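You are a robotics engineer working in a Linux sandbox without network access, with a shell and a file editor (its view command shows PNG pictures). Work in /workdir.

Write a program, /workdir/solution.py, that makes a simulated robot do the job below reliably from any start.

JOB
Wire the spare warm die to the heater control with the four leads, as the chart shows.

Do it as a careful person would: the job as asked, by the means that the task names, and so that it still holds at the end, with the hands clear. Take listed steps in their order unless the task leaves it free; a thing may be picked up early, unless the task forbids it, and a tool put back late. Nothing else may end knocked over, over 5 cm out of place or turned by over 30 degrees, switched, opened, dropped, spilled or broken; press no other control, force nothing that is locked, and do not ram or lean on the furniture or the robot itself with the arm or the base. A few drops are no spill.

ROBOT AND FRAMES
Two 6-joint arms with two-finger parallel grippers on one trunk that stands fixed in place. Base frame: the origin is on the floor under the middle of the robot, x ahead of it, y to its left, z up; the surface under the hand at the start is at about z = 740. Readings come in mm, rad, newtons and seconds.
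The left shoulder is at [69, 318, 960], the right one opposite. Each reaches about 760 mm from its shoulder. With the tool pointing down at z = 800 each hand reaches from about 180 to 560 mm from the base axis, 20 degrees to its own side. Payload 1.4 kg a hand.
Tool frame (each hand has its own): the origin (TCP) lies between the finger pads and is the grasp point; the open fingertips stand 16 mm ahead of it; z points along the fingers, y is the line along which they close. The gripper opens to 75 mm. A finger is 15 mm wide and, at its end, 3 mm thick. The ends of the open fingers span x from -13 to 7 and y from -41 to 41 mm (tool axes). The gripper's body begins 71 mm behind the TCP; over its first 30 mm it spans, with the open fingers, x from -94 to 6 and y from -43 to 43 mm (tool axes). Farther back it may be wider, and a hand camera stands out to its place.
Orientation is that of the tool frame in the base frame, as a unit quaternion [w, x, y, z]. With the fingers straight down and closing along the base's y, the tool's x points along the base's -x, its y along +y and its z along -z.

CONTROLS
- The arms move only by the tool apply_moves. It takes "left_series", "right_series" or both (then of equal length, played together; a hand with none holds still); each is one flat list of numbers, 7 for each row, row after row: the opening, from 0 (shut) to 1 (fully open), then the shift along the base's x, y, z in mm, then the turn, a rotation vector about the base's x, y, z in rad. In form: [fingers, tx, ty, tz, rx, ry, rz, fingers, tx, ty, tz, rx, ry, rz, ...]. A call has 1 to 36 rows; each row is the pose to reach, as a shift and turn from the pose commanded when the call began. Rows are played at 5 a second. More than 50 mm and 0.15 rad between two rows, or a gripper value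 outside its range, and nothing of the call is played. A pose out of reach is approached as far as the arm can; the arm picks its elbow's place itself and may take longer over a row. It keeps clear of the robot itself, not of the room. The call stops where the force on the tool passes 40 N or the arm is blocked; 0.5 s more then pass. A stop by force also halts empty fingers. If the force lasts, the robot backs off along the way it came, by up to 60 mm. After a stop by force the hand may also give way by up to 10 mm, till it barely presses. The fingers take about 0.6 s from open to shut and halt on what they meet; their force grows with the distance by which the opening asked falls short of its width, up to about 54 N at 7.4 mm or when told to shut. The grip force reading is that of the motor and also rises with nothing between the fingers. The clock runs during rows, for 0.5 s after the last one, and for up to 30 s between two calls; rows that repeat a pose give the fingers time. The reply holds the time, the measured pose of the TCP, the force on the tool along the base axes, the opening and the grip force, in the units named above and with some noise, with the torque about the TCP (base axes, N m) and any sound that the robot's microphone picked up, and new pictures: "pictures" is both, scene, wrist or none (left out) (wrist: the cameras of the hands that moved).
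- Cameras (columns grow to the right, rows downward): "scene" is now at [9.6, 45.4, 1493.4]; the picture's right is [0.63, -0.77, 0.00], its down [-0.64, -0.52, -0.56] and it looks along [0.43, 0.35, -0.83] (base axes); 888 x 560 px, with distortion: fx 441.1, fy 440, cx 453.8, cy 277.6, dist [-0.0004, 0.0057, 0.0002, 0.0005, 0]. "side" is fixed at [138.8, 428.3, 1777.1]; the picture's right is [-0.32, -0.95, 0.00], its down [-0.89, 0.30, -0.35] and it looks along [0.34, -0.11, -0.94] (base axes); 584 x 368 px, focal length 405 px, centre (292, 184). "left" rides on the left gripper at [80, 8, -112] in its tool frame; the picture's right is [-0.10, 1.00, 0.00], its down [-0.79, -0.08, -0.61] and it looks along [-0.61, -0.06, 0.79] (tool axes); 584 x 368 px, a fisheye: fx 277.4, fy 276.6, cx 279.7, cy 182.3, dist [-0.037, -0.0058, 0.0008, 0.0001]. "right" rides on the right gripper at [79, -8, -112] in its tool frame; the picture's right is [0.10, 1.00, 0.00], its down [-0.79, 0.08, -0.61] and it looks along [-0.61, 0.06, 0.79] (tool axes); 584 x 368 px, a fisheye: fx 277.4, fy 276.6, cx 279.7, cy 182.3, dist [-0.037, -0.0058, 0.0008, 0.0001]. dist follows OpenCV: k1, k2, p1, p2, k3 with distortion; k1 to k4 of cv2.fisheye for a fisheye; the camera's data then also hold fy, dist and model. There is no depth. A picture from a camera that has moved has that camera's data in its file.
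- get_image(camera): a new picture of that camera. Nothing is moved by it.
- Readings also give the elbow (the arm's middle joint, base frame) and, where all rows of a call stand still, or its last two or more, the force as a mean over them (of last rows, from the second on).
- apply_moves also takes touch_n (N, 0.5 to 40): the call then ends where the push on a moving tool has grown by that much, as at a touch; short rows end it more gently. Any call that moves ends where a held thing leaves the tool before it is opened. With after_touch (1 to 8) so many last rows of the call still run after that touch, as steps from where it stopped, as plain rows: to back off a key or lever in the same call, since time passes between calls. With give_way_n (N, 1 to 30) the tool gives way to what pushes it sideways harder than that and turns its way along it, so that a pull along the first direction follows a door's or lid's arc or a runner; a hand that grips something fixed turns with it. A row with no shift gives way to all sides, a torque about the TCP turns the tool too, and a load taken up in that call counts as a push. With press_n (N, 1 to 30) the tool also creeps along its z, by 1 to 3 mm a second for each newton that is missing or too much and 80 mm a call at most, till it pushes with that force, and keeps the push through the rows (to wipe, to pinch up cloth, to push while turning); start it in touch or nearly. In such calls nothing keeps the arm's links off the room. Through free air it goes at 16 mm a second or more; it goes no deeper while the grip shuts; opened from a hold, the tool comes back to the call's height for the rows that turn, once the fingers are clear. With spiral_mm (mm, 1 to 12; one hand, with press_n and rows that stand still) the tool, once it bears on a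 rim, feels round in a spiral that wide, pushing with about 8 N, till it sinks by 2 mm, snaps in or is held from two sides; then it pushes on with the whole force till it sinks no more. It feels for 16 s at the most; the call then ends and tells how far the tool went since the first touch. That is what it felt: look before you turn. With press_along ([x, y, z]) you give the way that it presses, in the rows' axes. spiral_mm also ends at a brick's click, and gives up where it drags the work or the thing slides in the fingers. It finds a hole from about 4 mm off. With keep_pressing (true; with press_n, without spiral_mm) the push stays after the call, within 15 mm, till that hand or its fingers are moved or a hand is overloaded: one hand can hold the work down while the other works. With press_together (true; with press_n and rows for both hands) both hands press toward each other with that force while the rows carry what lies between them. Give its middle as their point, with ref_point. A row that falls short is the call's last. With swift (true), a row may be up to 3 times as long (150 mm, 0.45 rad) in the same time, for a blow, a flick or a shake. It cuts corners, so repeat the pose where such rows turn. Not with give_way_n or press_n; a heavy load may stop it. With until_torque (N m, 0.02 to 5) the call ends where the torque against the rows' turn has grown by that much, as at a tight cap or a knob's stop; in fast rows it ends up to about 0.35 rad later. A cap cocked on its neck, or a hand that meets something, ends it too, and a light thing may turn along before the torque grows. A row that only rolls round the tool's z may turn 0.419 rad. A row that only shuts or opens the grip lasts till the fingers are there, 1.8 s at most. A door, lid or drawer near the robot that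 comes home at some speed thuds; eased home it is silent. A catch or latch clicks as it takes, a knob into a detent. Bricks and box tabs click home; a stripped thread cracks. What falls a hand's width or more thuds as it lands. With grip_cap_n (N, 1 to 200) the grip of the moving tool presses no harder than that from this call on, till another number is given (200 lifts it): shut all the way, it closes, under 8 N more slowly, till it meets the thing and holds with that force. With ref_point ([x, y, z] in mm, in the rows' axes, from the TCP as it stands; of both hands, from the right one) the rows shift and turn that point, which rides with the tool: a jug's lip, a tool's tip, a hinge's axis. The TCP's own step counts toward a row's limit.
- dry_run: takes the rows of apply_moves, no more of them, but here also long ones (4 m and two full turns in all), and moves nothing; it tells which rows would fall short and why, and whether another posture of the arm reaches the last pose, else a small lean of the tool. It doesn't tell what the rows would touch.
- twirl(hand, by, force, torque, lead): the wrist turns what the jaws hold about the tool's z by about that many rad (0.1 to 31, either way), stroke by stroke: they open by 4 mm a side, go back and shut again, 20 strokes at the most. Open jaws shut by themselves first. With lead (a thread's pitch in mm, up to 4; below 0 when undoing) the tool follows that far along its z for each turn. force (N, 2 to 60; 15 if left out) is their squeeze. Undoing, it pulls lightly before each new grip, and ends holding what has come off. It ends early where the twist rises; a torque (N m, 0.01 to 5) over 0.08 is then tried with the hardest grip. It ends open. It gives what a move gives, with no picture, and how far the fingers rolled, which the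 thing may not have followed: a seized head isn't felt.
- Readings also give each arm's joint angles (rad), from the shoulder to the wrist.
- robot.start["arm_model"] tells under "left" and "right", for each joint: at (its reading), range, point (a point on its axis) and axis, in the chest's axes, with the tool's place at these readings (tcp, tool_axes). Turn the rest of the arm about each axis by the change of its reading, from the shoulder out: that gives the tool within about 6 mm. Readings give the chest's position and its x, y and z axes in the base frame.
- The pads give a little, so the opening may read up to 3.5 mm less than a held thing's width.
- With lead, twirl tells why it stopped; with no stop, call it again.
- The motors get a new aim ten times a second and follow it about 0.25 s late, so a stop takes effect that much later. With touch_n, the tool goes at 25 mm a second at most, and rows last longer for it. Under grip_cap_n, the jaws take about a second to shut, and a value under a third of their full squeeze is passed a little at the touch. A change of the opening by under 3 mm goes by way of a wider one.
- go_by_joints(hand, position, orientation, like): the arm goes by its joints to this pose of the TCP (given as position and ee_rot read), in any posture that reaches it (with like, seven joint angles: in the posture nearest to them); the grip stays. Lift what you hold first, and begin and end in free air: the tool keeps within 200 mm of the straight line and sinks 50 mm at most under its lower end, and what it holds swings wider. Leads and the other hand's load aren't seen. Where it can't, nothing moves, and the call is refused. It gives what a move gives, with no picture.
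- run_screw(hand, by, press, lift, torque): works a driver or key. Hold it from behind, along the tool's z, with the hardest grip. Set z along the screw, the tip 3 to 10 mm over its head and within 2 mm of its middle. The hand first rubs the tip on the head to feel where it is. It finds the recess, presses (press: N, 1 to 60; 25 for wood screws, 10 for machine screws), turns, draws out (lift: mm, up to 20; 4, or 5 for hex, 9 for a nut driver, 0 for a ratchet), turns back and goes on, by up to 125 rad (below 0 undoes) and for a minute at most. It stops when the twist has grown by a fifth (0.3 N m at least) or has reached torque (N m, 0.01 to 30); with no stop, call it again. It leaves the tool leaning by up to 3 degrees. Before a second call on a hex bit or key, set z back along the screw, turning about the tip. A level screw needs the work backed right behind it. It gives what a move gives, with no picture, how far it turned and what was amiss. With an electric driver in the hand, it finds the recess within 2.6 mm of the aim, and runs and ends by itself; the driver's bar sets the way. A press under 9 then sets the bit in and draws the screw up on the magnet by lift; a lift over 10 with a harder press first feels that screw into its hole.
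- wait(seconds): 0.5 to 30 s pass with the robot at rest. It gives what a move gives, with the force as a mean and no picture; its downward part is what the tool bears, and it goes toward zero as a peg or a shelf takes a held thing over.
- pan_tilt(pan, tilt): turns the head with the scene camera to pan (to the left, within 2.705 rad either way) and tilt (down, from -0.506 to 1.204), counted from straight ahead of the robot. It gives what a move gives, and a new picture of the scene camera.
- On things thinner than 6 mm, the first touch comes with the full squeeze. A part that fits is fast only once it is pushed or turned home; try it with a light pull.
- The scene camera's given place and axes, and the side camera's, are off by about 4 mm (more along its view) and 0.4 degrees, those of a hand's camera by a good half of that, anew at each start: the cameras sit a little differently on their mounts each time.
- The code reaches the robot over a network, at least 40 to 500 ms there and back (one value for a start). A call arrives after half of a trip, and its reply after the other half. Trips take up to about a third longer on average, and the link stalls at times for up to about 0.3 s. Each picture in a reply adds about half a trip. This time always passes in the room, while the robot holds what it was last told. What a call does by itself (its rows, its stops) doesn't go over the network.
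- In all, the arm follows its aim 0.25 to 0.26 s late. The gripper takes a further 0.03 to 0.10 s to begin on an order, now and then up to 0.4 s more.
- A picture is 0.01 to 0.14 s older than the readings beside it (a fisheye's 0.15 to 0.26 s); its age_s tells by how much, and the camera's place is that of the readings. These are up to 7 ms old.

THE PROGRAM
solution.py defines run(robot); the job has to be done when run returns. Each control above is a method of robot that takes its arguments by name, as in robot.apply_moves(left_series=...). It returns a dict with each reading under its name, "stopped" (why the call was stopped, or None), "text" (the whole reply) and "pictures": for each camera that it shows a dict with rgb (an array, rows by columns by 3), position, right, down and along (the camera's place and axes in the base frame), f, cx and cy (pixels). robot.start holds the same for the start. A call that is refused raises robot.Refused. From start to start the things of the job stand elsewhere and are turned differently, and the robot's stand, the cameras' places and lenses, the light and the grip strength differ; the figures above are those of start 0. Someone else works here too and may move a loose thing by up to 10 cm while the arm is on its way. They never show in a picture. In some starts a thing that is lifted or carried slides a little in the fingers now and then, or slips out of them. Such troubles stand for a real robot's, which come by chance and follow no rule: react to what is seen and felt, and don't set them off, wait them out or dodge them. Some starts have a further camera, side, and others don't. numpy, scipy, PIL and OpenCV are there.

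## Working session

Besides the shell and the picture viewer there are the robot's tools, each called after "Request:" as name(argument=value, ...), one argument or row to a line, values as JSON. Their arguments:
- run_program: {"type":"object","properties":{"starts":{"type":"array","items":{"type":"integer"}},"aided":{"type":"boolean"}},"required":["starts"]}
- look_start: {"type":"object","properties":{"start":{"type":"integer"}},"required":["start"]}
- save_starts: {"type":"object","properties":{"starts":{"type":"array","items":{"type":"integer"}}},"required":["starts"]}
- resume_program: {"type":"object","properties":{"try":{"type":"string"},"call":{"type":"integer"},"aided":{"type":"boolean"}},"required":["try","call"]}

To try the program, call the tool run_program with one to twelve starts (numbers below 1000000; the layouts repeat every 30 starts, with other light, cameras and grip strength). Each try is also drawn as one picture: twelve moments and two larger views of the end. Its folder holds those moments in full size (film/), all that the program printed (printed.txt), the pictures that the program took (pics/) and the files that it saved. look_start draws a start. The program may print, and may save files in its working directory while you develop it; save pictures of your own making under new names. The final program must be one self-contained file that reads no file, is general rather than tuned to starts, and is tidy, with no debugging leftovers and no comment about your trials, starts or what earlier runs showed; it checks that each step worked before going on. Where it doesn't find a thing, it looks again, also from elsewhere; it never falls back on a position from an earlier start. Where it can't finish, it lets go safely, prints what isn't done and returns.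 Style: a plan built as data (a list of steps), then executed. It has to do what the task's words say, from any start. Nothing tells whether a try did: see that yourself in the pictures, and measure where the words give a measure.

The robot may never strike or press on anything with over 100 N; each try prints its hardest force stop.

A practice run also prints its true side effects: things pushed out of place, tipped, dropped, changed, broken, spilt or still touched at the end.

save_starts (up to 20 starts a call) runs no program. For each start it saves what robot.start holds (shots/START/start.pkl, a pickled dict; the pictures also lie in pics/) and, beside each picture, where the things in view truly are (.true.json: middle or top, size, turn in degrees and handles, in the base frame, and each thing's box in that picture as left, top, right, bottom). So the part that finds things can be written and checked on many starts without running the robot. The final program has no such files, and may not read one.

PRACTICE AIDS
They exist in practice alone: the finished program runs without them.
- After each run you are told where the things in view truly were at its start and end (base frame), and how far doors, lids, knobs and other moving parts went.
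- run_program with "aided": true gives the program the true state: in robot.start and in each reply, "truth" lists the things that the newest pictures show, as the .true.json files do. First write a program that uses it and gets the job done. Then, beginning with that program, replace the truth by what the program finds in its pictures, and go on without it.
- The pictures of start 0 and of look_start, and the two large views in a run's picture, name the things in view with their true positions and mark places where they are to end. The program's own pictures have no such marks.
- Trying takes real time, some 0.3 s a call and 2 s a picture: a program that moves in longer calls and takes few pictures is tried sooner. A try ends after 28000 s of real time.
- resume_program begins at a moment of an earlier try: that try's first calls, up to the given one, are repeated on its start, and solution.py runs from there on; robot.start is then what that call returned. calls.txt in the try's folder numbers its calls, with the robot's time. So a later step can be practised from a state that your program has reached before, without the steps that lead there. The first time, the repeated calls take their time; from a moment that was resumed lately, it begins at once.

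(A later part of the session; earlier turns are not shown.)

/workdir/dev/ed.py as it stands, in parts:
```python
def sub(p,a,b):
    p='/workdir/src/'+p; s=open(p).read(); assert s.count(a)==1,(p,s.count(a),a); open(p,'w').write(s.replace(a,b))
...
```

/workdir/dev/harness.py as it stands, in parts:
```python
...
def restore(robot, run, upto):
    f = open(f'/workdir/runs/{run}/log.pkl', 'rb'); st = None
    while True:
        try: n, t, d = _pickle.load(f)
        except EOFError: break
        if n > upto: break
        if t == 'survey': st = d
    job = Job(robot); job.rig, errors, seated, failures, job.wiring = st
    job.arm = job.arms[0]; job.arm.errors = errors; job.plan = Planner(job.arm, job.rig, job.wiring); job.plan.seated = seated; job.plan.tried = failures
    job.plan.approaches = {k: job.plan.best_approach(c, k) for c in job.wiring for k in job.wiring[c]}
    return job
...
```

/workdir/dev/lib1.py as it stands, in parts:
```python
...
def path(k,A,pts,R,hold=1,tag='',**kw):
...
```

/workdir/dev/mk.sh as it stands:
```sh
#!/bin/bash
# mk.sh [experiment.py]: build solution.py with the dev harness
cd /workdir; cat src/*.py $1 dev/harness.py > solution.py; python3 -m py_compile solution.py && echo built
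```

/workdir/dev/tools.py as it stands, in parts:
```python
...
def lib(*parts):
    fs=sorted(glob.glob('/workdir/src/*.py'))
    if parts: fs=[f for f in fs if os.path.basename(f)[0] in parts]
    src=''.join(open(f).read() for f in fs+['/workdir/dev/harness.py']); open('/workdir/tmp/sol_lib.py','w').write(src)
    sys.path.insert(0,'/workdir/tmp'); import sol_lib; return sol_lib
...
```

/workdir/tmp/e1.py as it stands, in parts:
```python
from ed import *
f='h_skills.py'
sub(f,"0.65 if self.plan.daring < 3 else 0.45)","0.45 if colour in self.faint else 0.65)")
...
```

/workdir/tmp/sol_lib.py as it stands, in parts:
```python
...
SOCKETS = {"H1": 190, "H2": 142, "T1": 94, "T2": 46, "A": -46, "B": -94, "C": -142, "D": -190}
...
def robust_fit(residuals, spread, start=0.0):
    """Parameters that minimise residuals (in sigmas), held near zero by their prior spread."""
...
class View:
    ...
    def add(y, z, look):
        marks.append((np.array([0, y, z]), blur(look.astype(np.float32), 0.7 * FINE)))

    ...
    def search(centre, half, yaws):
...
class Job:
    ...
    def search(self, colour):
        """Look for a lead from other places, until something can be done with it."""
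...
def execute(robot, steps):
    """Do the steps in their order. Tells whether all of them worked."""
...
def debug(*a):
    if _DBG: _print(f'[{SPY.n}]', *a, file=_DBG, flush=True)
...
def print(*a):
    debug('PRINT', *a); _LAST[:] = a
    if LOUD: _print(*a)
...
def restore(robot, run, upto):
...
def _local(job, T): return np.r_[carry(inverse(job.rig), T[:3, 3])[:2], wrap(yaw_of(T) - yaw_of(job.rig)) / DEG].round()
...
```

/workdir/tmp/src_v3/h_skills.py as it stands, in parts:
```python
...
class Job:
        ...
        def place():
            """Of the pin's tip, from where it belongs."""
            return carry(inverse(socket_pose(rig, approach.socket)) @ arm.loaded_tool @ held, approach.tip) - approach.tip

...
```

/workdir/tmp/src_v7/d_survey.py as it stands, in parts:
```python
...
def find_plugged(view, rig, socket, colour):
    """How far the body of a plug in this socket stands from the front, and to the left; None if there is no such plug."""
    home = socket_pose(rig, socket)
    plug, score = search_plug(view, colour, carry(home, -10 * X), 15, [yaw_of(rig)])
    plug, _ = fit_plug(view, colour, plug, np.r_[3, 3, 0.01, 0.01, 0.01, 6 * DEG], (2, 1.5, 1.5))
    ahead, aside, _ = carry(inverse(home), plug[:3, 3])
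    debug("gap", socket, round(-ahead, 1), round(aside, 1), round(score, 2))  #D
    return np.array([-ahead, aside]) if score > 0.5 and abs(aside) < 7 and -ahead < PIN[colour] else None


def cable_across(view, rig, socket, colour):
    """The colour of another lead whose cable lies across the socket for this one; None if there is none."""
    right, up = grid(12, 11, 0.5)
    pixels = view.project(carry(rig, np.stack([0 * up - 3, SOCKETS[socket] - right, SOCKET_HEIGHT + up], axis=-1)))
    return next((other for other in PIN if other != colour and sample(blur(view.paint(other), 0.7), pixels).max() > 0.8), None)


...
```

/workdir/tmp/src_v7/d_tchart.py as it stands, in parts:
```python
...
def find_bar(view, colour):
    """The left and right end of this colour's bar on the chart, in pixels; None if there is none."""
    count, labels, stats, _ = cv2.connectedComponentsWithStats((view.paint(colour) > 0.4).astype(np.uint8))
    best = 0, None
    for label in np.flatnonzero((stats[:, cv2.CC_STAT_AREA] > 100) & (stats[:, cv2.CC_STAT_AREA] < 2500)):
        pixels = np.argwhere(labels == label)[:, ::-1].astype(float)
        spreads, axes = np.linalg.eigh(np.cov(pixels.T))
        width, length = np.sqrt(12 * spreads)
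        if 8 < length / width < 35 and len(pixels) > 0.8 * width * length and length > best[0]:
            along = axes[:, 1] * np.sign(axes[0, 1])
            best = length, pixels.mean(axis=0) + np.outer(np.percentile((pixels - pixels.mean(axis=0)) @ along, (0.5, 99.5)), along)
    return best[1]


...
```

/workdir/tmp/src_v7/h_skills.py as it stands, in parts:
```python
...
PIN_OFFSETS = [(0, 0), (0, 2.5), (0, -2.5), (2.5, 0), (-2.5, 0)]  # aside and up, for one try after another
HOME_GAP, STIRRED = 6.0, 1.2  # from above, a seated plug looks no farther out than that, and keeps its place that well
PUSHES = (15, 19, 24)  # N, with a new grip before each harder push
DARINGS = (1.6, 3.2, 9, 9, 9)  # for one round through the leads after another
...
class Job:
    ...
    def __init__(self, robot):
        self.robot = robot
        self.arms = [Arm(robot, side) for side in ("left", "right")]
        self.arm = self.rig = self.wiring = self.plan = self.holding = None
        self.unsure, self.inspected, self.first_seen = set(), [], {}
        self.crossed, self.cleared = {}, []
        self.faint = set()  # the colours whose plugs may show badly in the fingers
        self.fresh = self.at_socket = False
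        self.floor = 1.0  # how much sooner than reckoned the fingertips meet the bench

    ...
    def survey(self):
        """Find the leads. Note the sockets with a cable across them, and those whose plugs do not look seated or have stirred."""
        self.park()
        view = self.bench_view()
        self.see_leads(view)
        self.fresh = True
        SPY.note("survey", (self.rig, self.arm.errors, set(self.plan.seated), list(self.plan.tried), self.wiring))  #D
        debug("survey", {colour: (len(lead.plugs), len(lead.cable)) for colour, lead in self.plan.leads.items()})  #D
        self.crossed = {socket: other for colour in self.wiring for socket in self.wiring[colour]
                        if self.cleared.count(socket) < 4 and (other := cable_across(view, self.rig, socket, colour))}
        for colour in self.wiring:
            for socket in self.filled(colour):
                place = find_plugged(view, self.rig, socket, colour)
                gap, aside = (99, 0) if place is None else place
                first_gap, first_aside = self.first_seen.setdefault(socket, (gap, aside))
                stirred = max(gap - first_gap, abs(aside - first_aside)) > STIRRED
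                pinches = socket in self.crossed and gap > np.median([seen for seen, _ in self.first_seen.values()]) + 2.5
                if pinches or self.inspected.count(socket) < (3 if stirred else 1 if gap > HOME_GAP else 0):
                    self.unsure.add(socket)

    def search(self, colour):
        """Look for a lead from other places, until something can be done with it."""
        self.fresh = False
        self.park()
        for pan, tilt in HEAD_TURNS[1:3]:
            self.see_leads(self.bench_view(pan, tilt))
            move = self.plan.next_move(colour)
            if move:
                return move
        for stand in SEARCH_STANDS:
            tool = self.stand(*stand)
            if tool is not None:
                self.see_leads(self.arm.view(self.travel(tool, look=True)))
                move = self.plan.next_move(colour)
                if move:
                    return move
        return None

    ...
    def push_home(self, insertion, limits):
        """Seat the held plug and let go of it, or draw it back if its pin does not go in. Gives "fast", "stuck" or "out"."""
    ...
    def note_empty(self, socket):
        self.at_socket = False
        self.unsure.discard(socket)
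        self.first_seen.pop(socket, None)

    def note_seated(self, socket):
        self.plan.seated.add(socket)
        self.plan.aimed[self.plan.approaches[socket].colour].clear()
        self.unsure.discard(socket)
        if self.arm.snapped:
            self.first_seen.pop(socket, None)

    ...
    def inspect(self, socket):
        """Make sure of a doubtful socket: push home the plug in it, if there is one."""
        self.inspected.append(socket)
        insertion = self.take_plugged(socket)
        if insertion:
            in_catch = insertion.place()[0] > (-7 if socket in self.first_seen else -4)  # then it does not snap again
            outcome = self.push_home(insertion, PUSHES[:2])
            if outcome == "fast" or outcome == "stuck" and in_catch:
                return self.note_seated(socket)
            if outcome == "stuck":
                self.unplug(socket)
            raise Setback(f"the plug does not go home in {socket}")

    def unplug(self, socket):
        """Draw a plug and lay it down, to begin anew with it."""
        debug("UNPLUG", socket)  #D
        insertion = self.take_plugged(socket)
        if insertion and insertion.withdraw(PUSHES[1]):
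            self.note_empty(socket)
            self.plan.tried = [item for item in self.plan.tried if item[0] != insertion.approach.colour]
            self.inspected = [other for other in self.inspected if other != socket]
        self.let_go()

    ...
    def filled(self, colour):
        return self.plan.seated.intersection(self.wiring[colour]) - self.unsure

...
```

```bash
cd /workdir; cat dev/tools.py | head -40; cat > tmp/g1.py <<'EOF'
import sys,re,glob; sys.path.insert(0,'/workdir/dev')
from tools import *
S=lib()
HOME={'H1':0,'H2':0}
for f in sorted(glob.glob('runs/03[3-9]_*/debug.txt')+glob.glob('runs/04*_*/debug.txt')):
    run=f.split('/')[1]; L=open(f).read().split('\n')
    sv={int(m[1]) for l in L if (m:=re.match(r'\[(\d+)\] survey',l))}
    for i,l in enumerate(L):
        m=re.match(r'\[(\d+)\] gap (\w+) (\S+) (\S+) (\S+)',l)
        if m and int(m[1]) not in sv and float(m[5])>0.5:
            nxt=next((x for x in L[i:i+6] if 'push' in x),'')
            t=re.search(r'\(\[(.*?)\]',nxt)
            if not t: continue
            p=np.array(eval(t[1])); st=int(run.split('start')[1])%30
            rig=(431.3,261.8,45) if st in(15,16,24) else (502.5,190.2,45) if st in (3,19,25,28,29) else (540,330,0)
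            x=((p[0]-rig[0])+1j*(p[1]-rig[1]))*np.exp(-1j*np.radians(rig[2]))
            long=m[2] in('T1','T2','B','D')
            print(run,m[1],m[2],'seen',m[3],m[5],'true gap %.1f'%(-x.real-(5 if long else 15)), 'y %.0f'%(x.imag-S.SOCKETS[m[2]]))
EOF
python3 tmp/g1.py
```

```text
import glob, json, pickle, sys, os
import numpy as np, cv2
np.set_printoptions(precision=2, suppress=True, linewidth=170)
def lib(*parts):
    fs=sorted(glob.glob('/workdir/src/*.py'))
    if parts: fs=[f for f in fs if os.path.basename(f)[0] in parts]
    src=''.join(open(f).read() for f in fs+['/workdir/dev/harness.py']); open('/workdir/tmp/sol_lib.py','w').write(src)
    sys.path.insert(0,'/workdir/tmp'); import sol_lib; return sol_lib
def start(s): return pickle.load(open(f'/workdir/shots/{s}/start.pkl','rb'))
def truth_of(s):
    th={}
    for f in glob.glob(f'/workdir/shots/{s}/pics/*.true.json'):
        for t in json.load(open(f))['things']: th[(t['name'],tuple(t['centre']))]=t
    return list(th.values())
def true_plugs(S,things):
    """colour -> list of body poses (flat), from the truth"""
    out={}
    for c in S.PIN:
        lead=[t for t in things if t['name']==c+' lead']; out[c]=[]
        for t in things:
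            if t['name']==c+' plug' and lead:
                p=np.array(t['centre']); e=np.array(lead[0]['corners']); e=e[np.argmin(np.linalg.norm(e-p,axis=1))]
                d=p-e; d[2]=0; d/=np.linalg.norm(d)+1e-9; p=p+d*(1 if S.PIN[c]==10 else -9)
                out[c].append(S.flat_pose(*p,np.arctan2(d[1],d[0])))
    return out
def draw_plug(S,im,view,plug,colour,k=1,off=(0,0),c=(0,255,255)):
    import itertools
    P=S.carry(plug,np.array(list(itertools.product((-1,1),repeat=3)))*S.BODY); uv=(view.project(P)-off+.5)*k-.5
    for i in range(8):
        for b in (1,2,4):
            if i&b==0: cv2.line(im,tuple((uv[i]*16).astype(int)),tuple((uv[i|b]*16).astype(int)),c,1,cv2.LINE_AA,4)
    uv=(view.project(S.carry(plug,[[14,0,0],[14+S.PIN[colour],0,0],[-14,0,0],[-26,0,0]]))-off+.5)*k-.5
    for a in (0,2): cv2.line(im,tuple((uv[a]*16).astype(int)),tuple((uv[a+1]*16).astype(int)),(255,0,255),1,cv2.LINE_AA,4)
def crop_plug(S,view,plug,colour,r=40,k=4,more=()):
    u,v=view.project(plug[:3,3]).round().astype(int)
    im=cv2.getRectSubPix(view.rgb,(2*r+1,2*r+1),(float(u),float(v)))[:,:,::-1]; im=cv2.resize(im,None,fx=k,fy=k,interpolation=cv2.INTER_CUBIC)
    draw_plug(S,im,view,plug,colour,k,(u-r,v-r))
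    for m in more: draw_plug(S,im,view,m,colour,k,(u-r,v-r),(255,255,255))
    return im[::-1,::-1].copy() if view.fisheye else im
def sheet(ims,cols,name='/workdir/tmp/a.png'):
033_start100 418 C seen 2.4 1.25 true gap 2.0 y 0
033_start97 443 B seen 6.8 1.26 true gap 4.0 y 0
033_start97 476 B seen 7.0 1.27 true gap 4.0 y 0
033_start97 508 B seen 6.7 1.28 true gap 4.0 y 0
033_start97 540 B seen 8.1 1.24 true gap 4.0 y 0
033_start97 572 B seen 6.9 1.24 true gap 4.0 y 0
036_start113 460 C seen 2.1 1.25 true gap 1.0 y 0
036_start114 773 C seen 1.4 1.28 true gap 1.3 y 0
036_start114 908 T1 seen 0.7 1.09 true gap 0.0 y 0
036_start117 147 D seen 1.2 1.25 true gap 0.0 y 0
036_start117 475 D seen 1.1 1.25 true gap 0.0 y 0
037_start114 40 H1 seen 4.1 1.22 true gap 5.6 y -1
038_start135 678 H1 seen 4.3 1.25 true gap 3.5 y -0
038_start135 704 H1 seen 0.8 1.19 true gap 0.6 y -2
038_start135 720 H1 seen 2.9 1.26 true gap 1.3 y 1
038_start135 771 H1 seen 5.3 1.18 true gap 4.9 y 1
038_start135 797 H1 seen 0.4 1.16 true gap 1.3 y -1
038_start135 813 H1 seen 3.3 1.23 true gap 1.3 y 1
038_start135 838 H1 seen -0.1 1.15 true gap 0.6 y -2
038_start135 854 H1 seen 2.7 1.23 true gap 1.3 y 1
038_start139 676 A seen 2.3 1.27 true gap 1.1 y 1
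038_start148 492 T1 seen 4.2 1.25 true gap 3.3 y 2
038_start148 520 T1 seen 0.3 1.27 true gap -0.3 y 1
038_start148 624 A seen 3.2 1.3 true gap 1.1 y 1
039_start136 4 B seen 0.6 1.08 true gap 0.7 y -0
040_start139 27 A seen 2.2 1.29 true gap 1.8 y 2
041_start155 335 C seen 2.8 1.25 true gap 2.0 y 0
041_start166 390 C seen 2.0 1.29 true gap 0.6 y -0
041_start166 576 T2 seen 4.0 1.13 true gap 4.3 y 0
041_start166 606 B seen 0.9 1.13 true gap 0.7 y -0
041_start169 398 T2 seen 10.1 1.29 true gap 8.9 y 2
041_start169 429 T2 seen 1.0 1.27 true gap -0.3 y 1
041_start174 467 A seen 1.8 1.25 true gap 2.0 y -0
041_start178 260 T1 seen 3.4 1.26 true gap 2.6 y 1
```

```bash
cd /workdir; cat tmp/q4.py; python3 tmp/q4.py 041_start166 528 573 576 606
```

```text
import sys; sys.path.insert(0,'dev')
from tools import *
run=sys.argv[1]; want=[int(a) for a in sys.argv[2:]]; ims=[]
for n,tag,d in entries(run):
    if n>max(want): break
    if tag in('apply_moves','get_image','pan_tilt') and n in want and d[1].get('pictures'):
        k,p=list(d[1]['pictures'].items())[0]; im=p['rgb'][:,:,::-1]; ims.append(label(cv2.resize(im,(666,420),interpolation=cv2.INTER_AREA if k=='scene' else cv2.INTER_CUBIC),str(n)))
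sheet(ims,2 if len(ims)<=4 else 3)
```

View /workdir/tmp/a.png

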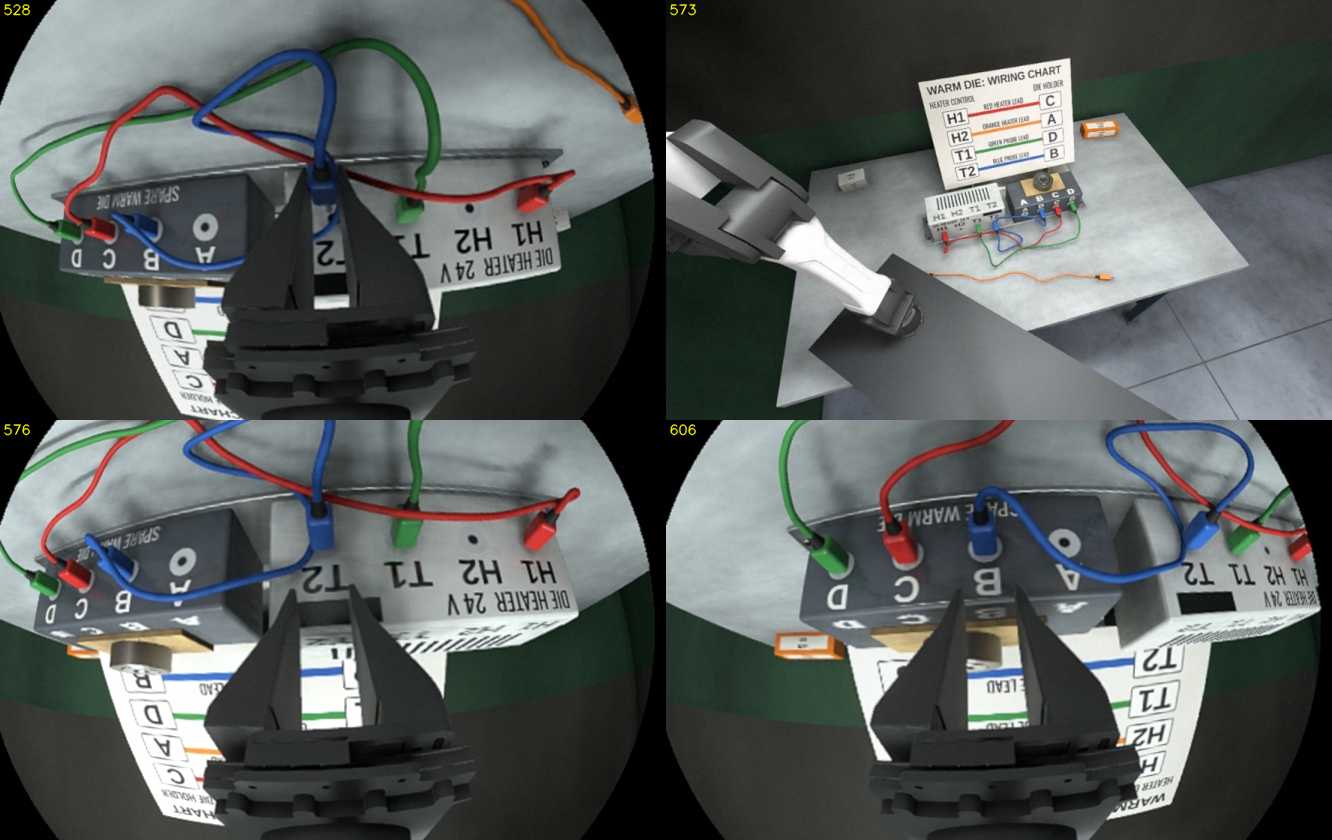

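```bash
cd /workdir; cat > tmp/e.py <<'EOF'
from ed import *
sub('h_skills.py', '''            in_catch = insertion.place()[0] > (-7 if socket in self.first_seen else -4)  # then it does not snap again
            outcome = self.push_home(insertion, PUSHES[:2])
            if outcome == "fast" or outcome == "stuck" and in_catch:
                return self.note_seated(socket)
            if outcome == "stuck":
                self.unplug(socket)
''', '''            outcome = self.push_home(insertion, PUSHES[:2])
            if outcome == "fast" or outcome == "stuck" and socket in self.first_seen:  # a plug that was home does not snap again
                return self.note_seated(socket)
            if outcome == "stuck":  # it may pinch its own cable, which comes free with the other end
                self.cleared.append(socket)
                other_end = self.filled(insertion.approach.colour) if self.cleared.count(socket) % 2 else ()
                self.unplug(min(other_end, default=socket))
''')
sub('h_skills.py', 'self.cleared.count(socket) < 4', 'self.cleared.count(socket) < 5')
EOF
PYTHONPATH=dev python3 tmp/e.py; awk -F'[][]' '$2>=162 && $2<=186' runs/041_start166/debug.txt | grep -v "fits\|gap" | cut -c1-200; echo; awk -F'[][]' '$2>=418 && $2<=432' runs/038_start136/debug.txt | grep -v "fits\|gap" | cut -c1-200; echo; awk -F'[][]' '$2>=107 && $2<=205' runs/041_start163/debug.txt | grep -v "fits\|gap" | cut -c1-130
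```

```text
[162] survey {'red': (2, 40), 'orange': (1, 51), 'green': (0, 41), 'blue': (2, 43)}
[162]   MOVEPLUG blue [-26. 166.  75.] -> [-150. -150.   -0.] expect [-149. -150.   -0.] [-149. -310.  -95.] style 0 23 180  (1.62, 5.23, [500, 1]) plugs [array([-149., -310.,  -90.]), array([-26., 16
[162] route risk 13.5
[166]      plug seen [ 2.8 -2.3 -4.4] 3 1.3 0.93
[167]      plug seen [ 1.5 -0.9 -4.9] 0 1.3 0.9
[169]      down [-0.9 -1.1  5.7]
[170]    !! stopped stopped in row 1 (left hand): the force on the tool passed its limit at 40 N (the readings are from after the stop); the commanded pose is now the measured one
[170]      shut 17.4
[181] route risk 12.4
[186] survey {'red': (2, 37), 'orange': (1, 46), 'green': (0, 32), 'blue': (2, 45)}
[186]   MOVEPLUG blue [ -70. -144. -108.] -> [-130. -210.  -93.] expect [-130. -211.  -93.] [-155.  -58.  -34.] style 15 10 0 HIGH (2.41, 4.02, [1, 479]) plugs [array([ -70., -144., -108.]), array([-1

[423] survey {'red': (2, 41), 'orange': (1, 57), 'green': (0, 46), 'blue': (0, 27)}
[423]   CABLE red [-105.   43.  105.] -> [-250.   -0.    0.] expect [-240.  -46.  -79.] [-116. -342.  -95.] style 15 0 180  (0.56, 6.19, [47, 457]) plugs [array([-120.,   88.,  107.]), array([-123., -
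[423] route risk 13.8
[426]      cable seen [-1.  -1.5] 4
[427]      cable seen [0.1 0.1] 0
[429]    !! stopped stopped in row 3 (left hand): the force on the tool passed its limit at 40 N (the readings are from after the stop); the commanded pose is now the measured one
[429]      down [-0.1 -0.2  2.8]
[430]      shut 2.6

[107] survey {'red': (2, 43), 'orange': (2, 52), 'green': (1, 46), 'blue': (2, 44)}
[107]   PLUG green [-148. -300.  -87.] -> D style 37 0 0  (0.0, 0.0)
[111]      plug seen [-0.6 -8.1  0.4] 3 1.27 1.0
[112]      plug seen [0.2 0.3 1. ] 1 1.25 0.98
[114]      down [-0.8 -0.7  2.3]
[115]      shut 13.0
[115]      refit [-4.7  0.7  1.6] hold [-7.2 -0.7  9.9] 0.92
[115]      held roll 0
[126]      refit [-2.2  0.4 -0. ] hold [-5.  -1.1  9.9] 0.92
[129]       push 0 [-30.3   0.6  -0.8] [ 0.  -0.4] ([505.0, 140.0, 785.0], 82)
[130]       push 0 [-30.1   0.6  -2.2] [-0.3  0. ] ([505.0, 140.0, 784.0], 82)
[131]       push 3 [-30.    1.2  -2.3] [-0.7  1.4] ([505.0, 140.0, 784.0], 81)
[132]       push 6 [-29.6   1.4  -1.5] [-1.4  2.7] ([506.0, 140.0, 785.0], 81)
[133]       push 0 [-31.2   1.4  -3.1] [0. 0.] ([505.0, 141.0, 783.0], 82)
[134]       push 0 [-37.3   2.8  -4.8] [0. 0.] ([499.0, 144.0, 781.0], 82)
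[135]       push -0.0 [-43.4   2.   -4.2] [0. 0.] ([492.0, 143.0, 781.0], 82)
[136]      refit [-0.4 -0.   0.7] hold [-4.6 -1.1  9.2] 0.83
[139]       push 0 [-30.7   0.4  -1.3] [ 0.2 -0.6] ([505.0, 138.0, 787.0], 82)
[140]       push 0 [-30.8   0.7  -2.2] [-0.1  0.1] ([505.0, 138.0, 786.0], 82)
[141]       push 3 [-30.6   0.9  -2.3] [-0.5  1.5] ([505.0, 138.0, 786.0], 82)
[142]       push 6 [-30.6   1.7  -2.4] [-1.   2.9] ([506.0, 138.0, 786.0], 82)
[143]       push 0 [-32.3  -0.2  -4.2] [0. 0.] ([504.0, 139.0, 784.0], 82)
[144]       push 0 [-39.1   1.2  -5.3] [0. 0.] ([498.0, 141.0, 782.0], 82)
[145]      refit [ 1.8  0.2 -1.5] hold [-6.4 -1.3 10.7] 0.8
[148]       push 0 [-30.9   0.6  -0.2] [ 0.  -0.1] ([504.0, 138.0, 784.0], 83)
[149]       push 0 [-28.9   0.2  -1. ] [-0.4  0. ] ([505.0, 137.0, 783.0], 82)
[150]       push 0 [-28.9   0.2  -1.3] [-0.5  0.6] ([505.0, 137.0, 783.0], 82)
[151]       push 3 [-28.9   0.5  -1.1] [-0.6  1.4] ([505.0, 137.0, 783.0], 82)
[152]       push 6 [-28.8   0.9  -1.5] [-0.9  2.1] ([506.0, 137.0, 783.0], 82)
[153]       push 0 [-29.2  -0.6  -2.2] [0. 0.] ([505.0, 137.0, 782.0], 82)
[154]       push 0 [-35.4   0.4  -4.3] [0. 0.] ([500.0, 140.0, 780.0], 82)
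[155]       push -0.0 [-41.4   0.8  -4.1] [0. 0.] ([494.0, 140.0, 780.0], 82)
[156]      refit [-2.4 -0.1  1.6] hold [-4.  -1.1  9.1] 0.79
[159]       push 0 [-31.    0.6  -5.6] [ 0.5 -2. ] ([505.0, 140.0, 780.0], 82)
[160]       push 3 [-30.3   1.2  -4.6] [0.1 1.3] ([506.0, 140.0, 781.0], 81)
[161]       push 6 [-30.6   1.6  -5. ] [-0.6  4.1] ([506.0, 140.0, 781.0], 81)
[162]       push 0 [-32.2   0.4  -5.1] [0. 0.] ([505.0, 142.0, 780.0], 82)
[163]       push 0 [-38.9   2.3  -5.2] [0. 0.] ([498.0, 144.0, 779.0], 82)
[164]       push -0.0 [-45.4   2.6  -5.5] [0. 0.] ([492.0, 144.0, 779.0], 82)
[165]      refit [ 0.3 -0.3 -0.3] hold [-4.3 -0.8  9.4] 0.79
[168]       push 0 [-31.6   0.8  -1.4] [0.1 0.2] ([505.0, 136.0, 784.0], 82)
[169]       push 3 [-31.    1.5  -0.8] [-0.3  1.1] ([505.0, 136.0, 785.0], 82)
[170]       push 6 [-30.9   2.   -1. ] [-1.2  1.6] ([506.0, 136.0, 785.0], 82)
[171]       push 0 [-32.4   0.3  -2.7] [0. 0.] ([504.0, 136.0, 783.0], 82)
[172]       push 0 [-38.6   1.   -6.1] [0. 0.] ([498.0, 139.0, 779.0], 81)
[173]       push -0.0 [-44.7   0.5  -5.2] [0. 0.] ([492.0, 138.0, 780.0], 81)
[173] PRINT Setback: the green plug did not go into D
[184] survey {'red': (2, 45), 'orange': (2, 49), 'green': (1, 46), 'blue': (2, 42)}
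[184]   PLUG green [ -93. -155.  -18.] -> D style 37 0 0  (0.0, 0.0)
[188]      plug seen [-0.8 -2.1  1.2] 0 1.23 1.0
[189]      plug seen [ 1.3 -0.5  0.4] 1 1.19 1.0
[191]      down [-1.  -0.3  2.4]
[192]      shut 13.3
[192]      refit [-1.1  0.8  1.1] hold [-10.5  -0.8  10.7] 0.97
[192]      held roll 0
[196]      refit [-1.5  0.2  0. ] hold [-9.  -1.  10.7] 0.82
[199]       push 0 [-28.5   0.2  -0.8] [ 0.5 -0.7] ([506.0, 139.0, 785.0], 88)
[200]       push 0 [-28.    1.1  -1.2] [ 0.4 -0.2] ([506.0, 139.0, 785.0], 88)
[201]       push 3 [-24.8   3.    0.6] [-0.3  0.5] ([509.0, 140.0, 786.0], 88)
[202]       push 3 [-18.8   3.    0. ] [-2.1  0.1] ([515.0, 140.0, 786.0], 89)
[203]       push 1 [-18.1   2.3   0.7] [-2.1  0.1] ([516.0, 140.0, 786.0], 87)
[204]       push 4 [-17.    3.2   0. ] [-2.1  0.1] ([517.0, 140.0, 786.0], 87)
[205]       push 7 [-14.5   3.5  -0.2] [-2.1  0.1] ([519.0, 140.0, 786.0], 88)
```

```bash
cd /workdir; cat > dev/x6.py <<'EOF'
LOUD = False; CAP = 300
def run(robot):
    job = restore(robot, '041_start166', 573); job.unsure.add('T2')
    execute(robot, [(c, job.connect, (c, d)) for d in (1.6, 3.2, 9) for c in ("blue",)] + [("let go", job.let_go, ()), ("take the hand away", job.park, ())])
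    print(job.plan.seated, job.unsure)
EOF
dev/mk.sh dev/x6.py
```

```text
built
```

Request:
resume_program(
  try="041_start166",
  call=572,
  aided=true,
)

```text
start 166: the program ran to its end; ended at 1260 s after 117 calls; force stops 1, the hardest at 40 N; side effects: none; picture: runs/042_start166/film.png
truly, at the start (base frame, mm): red lead middle [460.0, 100.0, 743.0]; red plug middle [308.0, 285.0, 747.0], turned 167.0 degrees; red plug middle [614.0, -83.0, 747.0], turned -97.0 degrees; orange lead middle [298.0, 181.0, 743.0]; orange plug middle [179.0, 389.0, 747.0], turned 147.0 degrees; orange plug middle [418.0, -27.0, 747.0], turned -99.0 degrees; green lead middle [320.0, 340.0, 743.0]; green plug middle [207.0, 562.0, 747.0], turned -106.0 degrees; green plug middle [477.0, 141.0, 747.0], turned 155.0 degrees; blue lead middle [454.0, 200.0, 743.0]; blue plug middle [279.0, 382.0, 747.0], turned -49.0 degrees; blue plug middle [610.0, 8.0, 747.0], turned 144.0 degrees; wiring chart middle [629.0, 394.0, 903.0], turned -44.0 degrees; fuse carton middle [325.0, 792.0, 757.0], turned -39.0 degrees
truly, at the end (base frame, mm): red lead middle [368.0, 244.0, 773.0]; red plug middle [286.0, 385.0, 785.0], turned -44.0 degrees; red plug middle [520.0, 151.0, 785.0], turned -167.0 degrees; orange lead middle [296.0, 173.0, 743.0]; orange plug middle [181.0, 384.0, 747.0], turned -93.0 degrees; orange plug middle [410.0, -39.0, 747.0], turned 152.0 degrees; green lead middle [387.0, 171.0, 768.0]; green plug middle [361.0, 324.0, 785.0], turned 140.0 degrees; green plug middle [562.0, 124.0, 785.0], turned 75.0 degrees; blue lead middle [418.0, 206.0, 769.0]; blue plug middle [494.0, 192.0, 785.0], turned -45.0 degrees; blue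 plug middle [395.0, 291.0, 785.0], turned 139.0 degrees
{'T1', 'T2', 'H1', 'C', 'D', 'B'} set() calls 117 cpu 13
```

```bash
cd /workdir; cat > dev/final.sh <<'EOF'
#!/bin/bash
# final.sh [out]: build the clean program
cd /workdir; out=${1:-solution.py}
cat src/*.py | grep -v '#D$' | python3 -c "
import sys,re
s=sys.stdin.read(); s=re.sub(r'\n{4,}','\n\n\n',s); print(s.rstrip('\n'))" > $out
python3 -m py_compile $out && echo built $out $(wc -l < $out) lines; grep -n 'debug\|SPY\|describe\|true_plug\|_local(\|truth\|\.info\|expected\b' $out
EOF
chmod +x dev/final.sh; dev/final.sh tmp/final.py; python3 -m pyflakes tmp/final.py 2>&1 | head; python3 - <<'EOF'
import ast,re,collections
s=open('/workdir/tmp/final.py').read(); t=ast.parse(s)
words=collections.Counter(re.findall(r'[A-Za-z_]\w*',s))
for n in ast.walk(t):
    if isinstance(n,(ast.FunctionDef,ast.ClassDef)) and words[n.name]<2: print('unused def',n.name)
    if isinstance(n,ast.Attribute) and isinstance(n.ctx,ast.Store) and words[n.attr]<2: print('unused attr',n.attr)
for n in t.body:
    if isinstance(n,ast.Assign):
        for x in ast.walk(n.targets[0]):
            if isinstance(x,ast.Name) and words[x.id]<2: print('unused const',x.id)
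for f in ast.walk(t):
    if isinstance(f,ast.FunctionDef):
        st={x.id for x in ast.walk(f) if isinstance(x,ast.Name) and isinstance(x.ctx,ast.Store)}|{a.arg for a in f.args.args}
        ld={x.id for x in ast.walk(f) if isinstance(x,ast.Name) and isinstance(x.ctx,ast.Load)}
        u=st-ld-{'_','self'}
        if u: print('unused local',f.name,u)
print(max(map(len,s.split('\n'))), sum(len(l)>140 for l in s.split('\n')))
EOF
```

```text
built tmp/final.py 1777 lines
258:    """For each landmark, how well it matches at each shift within reach of its expected place."""
python3.13: No module named pyflakes
unused local find_bar {'count'}
155 18
```

```bash
cd /workdir; cat > tmp/g2.py <<'EOF'
import sys,re,glob
import numpy as np
rows=[]
for f in sorted(glob.glob('runs/03[3468]_*/debug.txt')+glob.glob('runs/041_*/debug.txt')):
    run=f.split('/')[1]; L=open(f).read().split('\n')
    sv=[int(m[1]) for l in L if (m:=re.match(r'\[(\d+)\] survey',l))]
    if not sv: continue
    g={m[2]:float(m[3]) for l in L if (m:=re.match(r'\[(\d+)\] gap (\w+) (\S+) (\S+) (\S+)',l)) and int(m[1])==sv[-1]}
    if len(g)==8:
        med=np.median(list(g.values()))
        print(run.ljust(14),'med %5.1f'%med,' '.join('%s %4.1f'%(k,g[k]-med) for k in 'H1 H2 T1 T2 A B C D'.split()), '<<' if max(g.values())-med>2 else '')
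EOF
python3 tmp/g2.py
```

```text
033_start100   med  -1.6 H1  2.3 H2  1.2 T1  0.5 T2  0.3 A -0.5 B -0.6 C -0.3 D -0.7 <<
033_start102   med   0.3 H1 -0.6 H2  0.1 T1 -0.0 T2  0.3 A -0.8 B  0.2 C  0.1 D -0.2 
033_start104   med  -0.1 H1  0.6 H2  0.7 T1  0.3 T2 -0.2 A -1.3 B -0.8 C  0.2 D -0.4 
033_start107   med   1.1 H1  1.7 H2  0.8 T1  0.6 T2  0.1 A -0.9 B -0.6 C -0.4 D -0.2 
033_start108   med  -0.8 H1  0.7 H2 -0.3 T1 -0.3 T2  0.0 A  0.4 B -0.5 C  1.1 D  0.0 
033_start97    med   1.1 H1  1.2 H2  1.6 T1  0.1 T2 -0.0 A -1.5 B  9.8 C -0.9 D -0.4 <<
034_start97    med   0.8 H1  1.5 H2  2.4 T1  0.6 T2  0.2 A -1.2 B -0.3 C -0.3 D -0.2 <<
036_start110   med  -0.6 H1  0.1 H2 -0.8 T1 -0.2 T2 -0.3 A -0.0 B  1.1 C  1.0 D  0.7 
036_start111   med   0.6 H1 -0.1 H2  0.0 T1 -0.3 T2  0.0 A -0.4 B  0.1 C  0.9 D  0.9 
036_start112   med  -0.1 H1  0.6 H2 -0.5 T1  0.2 T2 -0.1 A -0.8 B -0.3 C  0.2 D  0.1 
036_start113   med   0.5 H1  0.4 H2 -0.5 T1 -0.9 T2 -0.3 A -0.6 B  0.4 C  1.1 D  1.4 
036_start114   med  -0.7 H1  1.0 H2  0.7 T1  0.6 T2  0.2 A -0.4 B -0.2 C -1.1 D -0.4 
036_start116   med   1.2 H1 -0.4 H2 -0.8 T1 -1.1 T2  0.1 A -0.1 B  1.1 C  1.3 D  2.6 <<
036_start117   med  -0.5 H1 -1.0 H2 -0.2 T1 -0.6 T2  0.2 A -0.8 B  0.2 C  0.9 D  0.3 
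036_start118   med  -0.2 H1  0.8 H2  0.2 T1 -0.1 T2  0.1 A -0.5 B  0.1 C -0.6 D -0.2 
038_start120   med  -1.7 H1  1.9 H2  1.0 T1  0.4 T2  0.2 A -0.5 B -0.2 C -0.5 D -0.8 
038_start121   med  -0.1 H1 -0.1 H2 -0.5 T1  0.1 T2 -0.6 A -0.3 B  0.3 C  0.7 D  0.3 
038_start122   med  -0.6 H1  0.2 H2  0.1 T1 -0.3 T2 -0.1 A -0.4 B  0.2 C  0.3 D -0.1 
038_start123   med  -0.4 H1 -0.7 H2 -0.2 T1 -0.5 T2  0.2 A -0.5 B  0.1 C  1.1 D  0.6 
038_start124   med  -1.2 H1  1.2 H2  1.9 T1 -0.1 T2 -0.1 A  0.2 B -0.1 C  0.1 D -1.1 
038_start136   med   0.2 H1 -0.6 H2 -1.6 T1  0.2 T2 -0.2 A -0.5 B  0.8 C  5.5 D  1.6 <<
038_start139   med  -0.4 H1  0.1 H2 -0.7 T1  1.4 T2  0.1 A -0.8 B  0.1 C -0.4 D -0.2 
038_start144   med  -0.7 H1  2.4 H2  1.5 T1  1.7 T2  0.9 A -1.6 B -1.3 C -0.9 D -2.9 <<
038_start145   med  -0.7 H1  1.1 H2  0.6 T1  1.1 T2  0.4 A -0.5 B -0.3 C -0.5 D -0.5 
038_start148   med  -0.5 H1  1.4 H2  0.8 T1  1.8 T2  0.6 A -0.6 B -0.9 C -1.6 D -1.7 
038_start149   med   0.6 H1 -2.2 H2 -1.0 T1 -1.0 T2 -0.1 A  0.1 B  0.6 C  0.8 D  0.0 
041_start153   med  -0.5 H1 -1.1 H2 -0.4 T1 -0.8 T2  0.0 A  0.0 B  1.7 C  1.3 D  1.6 
041_start155   med   0.3 H1  0.3 H2 -0.3 T1 -1.1 T2 -0.7 A -0.5 B  0.5 C  0.9 D  1.6 
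041_start156   med  -0.9 H1  3.6 H2  2.1 T1  1.3 T2  0.4 A -0.7 B -0.4 C -0.9 D -1.0 <<
041_start157   med  -1.2 H1 -0.7 H2 -0.4 T1 -0.7 T2 -0.3 A  0.3 B  0.6 C  1.3 D  1.6 
041_start163   med   0.1 H1 -0.2 H2 -0.2 T1 -0.9 T2 -0.7 A  0.2 B  0.2 C  0.4 D  0.5 
041_start165   med   0.4 H1  0.2 H2  1.9 T1  0.4 T2  0.6 A -0.2 B -0.7 C -1.5 D -2.3 
041_start166   med   0.5 H1  0.8 H2  0.2 T1 -0.2 T2  3.1 A -2.5 B -1.1 C  0.4 D -0.6 <<
041_start169   med   0.6 H1  0.4 H2  0.6 T1  0.3 T2 -0.1 A -0.8 B  0.0 C -1.1 D -1.7 
041_start174   med  -0.1 H1  0.5 H2 -0.1 T1  0.3 T2  0.1 A -0.9 B -0.1 C -0.1 D  0.2 
041_start175   med   1.1 H1  0.0 H2 -1.6 T1  0.2 T2 -0.2 A -0.4 B  0.0 C  0.5 D  0.6 
041_start178   med   1.0 H1 -0.2 H2  0.1 T1  0.4 T2 -0.3 A -0.8 B  0.1 C -0.1 D  0.1 
041_start179   med   1.2 H1 -1.5 H2 -0.8 T1 -0.1 T2  0.1 A -0.3 B  0.2 C  0.5 D  0.7 
```

```bash
cd /workdir; cat > tmp/g3.py <<'EOF'
import sys,re,glob; sys.path.insert(0,'/workdir/dev')
from tools import *
S=lib(); allr=[]
for f in sorted(glob.glob('runs/03[3468]_*/debug.txt')+glob.glob('runs/041_*/debug.txt')):
    run=f.split('/')[1]; L=open(f).read().split('\n')
    sv=[int(m[1]) for l in L if (m:=re.match(r'\[(\d+)\] survey',l))]; out=[]
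    for n in sv:
        g={m[2]:float(m[3]) for l in L if (m:=re.match(r'\[(\d+)\] gap (\w+) (\S+) (\S+) (\S+)',l)) and int(m[1])==n and float(m[5])>0.5}
        if not g: continue
        ys=np.array([S.SOCKETS[k] for k in g]); gs=np.array(list(g.values()))
        line=S.robust_fit(lambda l:(l[0]+l[1]*ys-gs)/0.6,(1,0.005)); r=gs-line[0]-line[1]*ys; allr+=list(r)
        out+=['%d:%s=%.1f'%(n,k,x) for k,x in zip(g,r) if x>1.7]
    if out: print(run,*out[:14])
print(np.percentile(allr,(1,10,50,90,97,99)))
EOF
python3 tmp/g3.py
```

```text
033_start97 601:B=10.4 645:B=10.4
038_start135 768:H1=4.8
038_start136 533:C=4.4 564:C=4.2 605:C=4.5 629:C=4.5 663:C=4.5
038_start148 169:T1=2.9 621:A=1.9
041_start166 603:T2=2.8 631:T2=2.5 673:T2=2.9 696:T2=2.9 728:T2=3.0 766:T2=3.1
041_start169 289:T2=9.4
041_start178 166:T1=1.8
[-1.3 -0.5  0.   0.5  1.1  1.5]
```

```bash
cd /workdir; cat > tmp/e.py <<'EOF'
from ed import *
sub('d_tchart.py', 'count, labels, stats, _ =', '_, labels, stats, _ =')
sub('d_survey.py', 'return np.array([-ahead, aside]) if score', 'return (-ahead, aside) if score')
sub('h_skills.py', '''HOME_GAP, STIRRED = 6.0, 1.2  # from above, a seated plug looks no farther out than that, and keeps its place that well
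''', '''PROUD, STIRRED = 2.2, 1.2  # from above, a seated plug looks no farther out than that before the others, and keeps its place that well
UNSEEN = 99.0  # the gap that stands for a plug which does not show
MOST_CLEARINGS = 5  # so often are plugs drawn to get a cable away from one socket
''')
sub('h_skills.py', '''        self.unsure, self.inspected, self.first_seen = set(), [], {}
        self.crossed, self.cleared = {}, []
''', '''        self.unsure, self.caught, self.inspected = set(), set(), set()  # sockets: to be looked at; whose plugs have snapped in; looked at
        self.first_seen, self.crossed, self.cleared = {}, {}, []
''')
sub('h_skills.py', '''        """Find the leads. Note the sockets with a cable across them, and those whose plugs do not look seated or have stirred."""
''', '''        """Find the leads, note the sockets with a cable across them, and check the seated plugs."""
''')
s=open('src/h_skills.py').read()
a=s.index("                        if self.cleared.count(socket) < 5 and (other"); b=s.index("    def search(self, colour):")
s=s[:a]+'''                        if self.cleared.count(socket) < MOST_CLEARINGS and (other := cable_across(view, self.rig, socket, colour))}
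        self.check_plugs(view)

    def check_plugs(self, view):
        """Doubt the plugs that have stirred or stand proud. One that still does after a push pinches a cable, and has to snap anew."""
        places = {socket: find_plugged(view, self.rig, socket, colour) or (UNSEEN, 0) for colour in self.wiring for socket in self.filled(colour)}
        ys, gaps = np.reshape([(SOCKETS[socket], gap) for socket, (gap, _) in places.items()], (-1, 2)).T
        offset, slope = robust_fit(lambda line: (line[0] + line[1] * ys - gaps) / 0.6, (1, 0.005))
        for socket, (gap, aside) in places.items():
            proud = socket not in self.first_seen and gap > offset + slope * SOCKETS[socket] + PROUD
            first_gap, first_aside = self.first_seen.setdefault(socket, (gap, aside))
            if max(gap - first_gap, abs(aside - first_aside)) > STIRRED or proud and socket not in self.inspected:
                self.unsure.add(socket)
            elif proud and gap < UNSEEN and self.cleared.count(socket) < MOST_CLEARINGS:
                debug("PINCH", socket)  #D
                self.unsure.add(socket)
                self.caught.discard(socket)

'''+s[b:]
open('src/h_skills.py','w').write(s)
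sub('h_skills.py', '''        self.unsure.discard(socket)
        self.first_seen.pop(socket, None)

''', '''        for sockets in (self.unsure, self.caught, self.inspected):
            sockets.discard(socket)

''')
sub('h_skills.py', '''        self.unsure.discard(socket)
        if self.arm.snapped:
            self.first_seen.pop(socket, None)
''', '''        self.unsure.discard(socket)
        self.caught.add(socket)
        self.first_seen.pop(socket, None)
''')
sub('h_skills.py', 'self.inspected.append(socket)', 'self.inspected.add(socket)')
sub('h_skills.py', 'and socket in self.first_seen:  # a plug', 'and socket in self.caught:  # a plug')
sub('h_skills.py', '''            self.inspected = [other for other in self.inspected if other != socket]
''', '')
sub('../dev/harness.py', 'job.plan.tried = failures', 'job.plan.tried = failures; job.caught = set(seated)')
EOF
PYTHONPATH=dev python3 tmp/e.py; dev/mk.sh; python3 - <<'EOF'
import sys; sys.path.insert(0,'/workdir/dev')
from tools import *
S=lib()
ys,gaps=np.reshape([],(-1,2)).T
print(S.robust_fit(lambda line: (line[0] + line[1] * ys - gaps) / 0.6, (1, 0.005)))
ys,gaps=np.reshape([(46,99),(190,1)],(-1,2)).T
print(S.robust_fit(lambda line: (line[0] + line[1] * ys - gaps) / 0.6, (1, 0.005)))
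EOF
grep -n "first_seen\|inspected\|caught" src/h_skills.py | cut -c1-140
```

```text
built
[0. 0.]
[0.5 0. ]
23:        self.unsure, self.caught, self.inspected = set(), set(), set()  # sockets: to be looked at; whose plugs have snapped in; looked a
24:        self.first_seen, self.crossed, self.cleared = {}, {}, []
52:        leash = min(10 + 10 * self.plan.daring, 45) if self.holding and self.plan.seated else np.inf  # a caught lead must not tug at sea
141:            proud = socket not in self.first_seen and gap > offset + slope * SOCKETS[socket] + PROUD
142:            first_gap, first_aside = self.first_seen.setdefault(socket, (gap, aside))
143:            if max(gap - first_gap, abs(aside - first_aside)) > STIRRED or proud and socket not in self.inspected:
148:                self.caught.discard(socket)
213:        """Open the fingers and lift them away; over the bench, spread them so that no cable stays caught between them."""
290:        for sockets in (self.unsure, self.caught, self.inspected):
297:        self.caught.add(socket)
298:        self.first_seen.pop(socket, None)
380:        self.inspected.add(socket)
384:            if outcome == "fast" or outcome == "stuck" and socket in self.caught:  # a plug that was home does not snap again
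```

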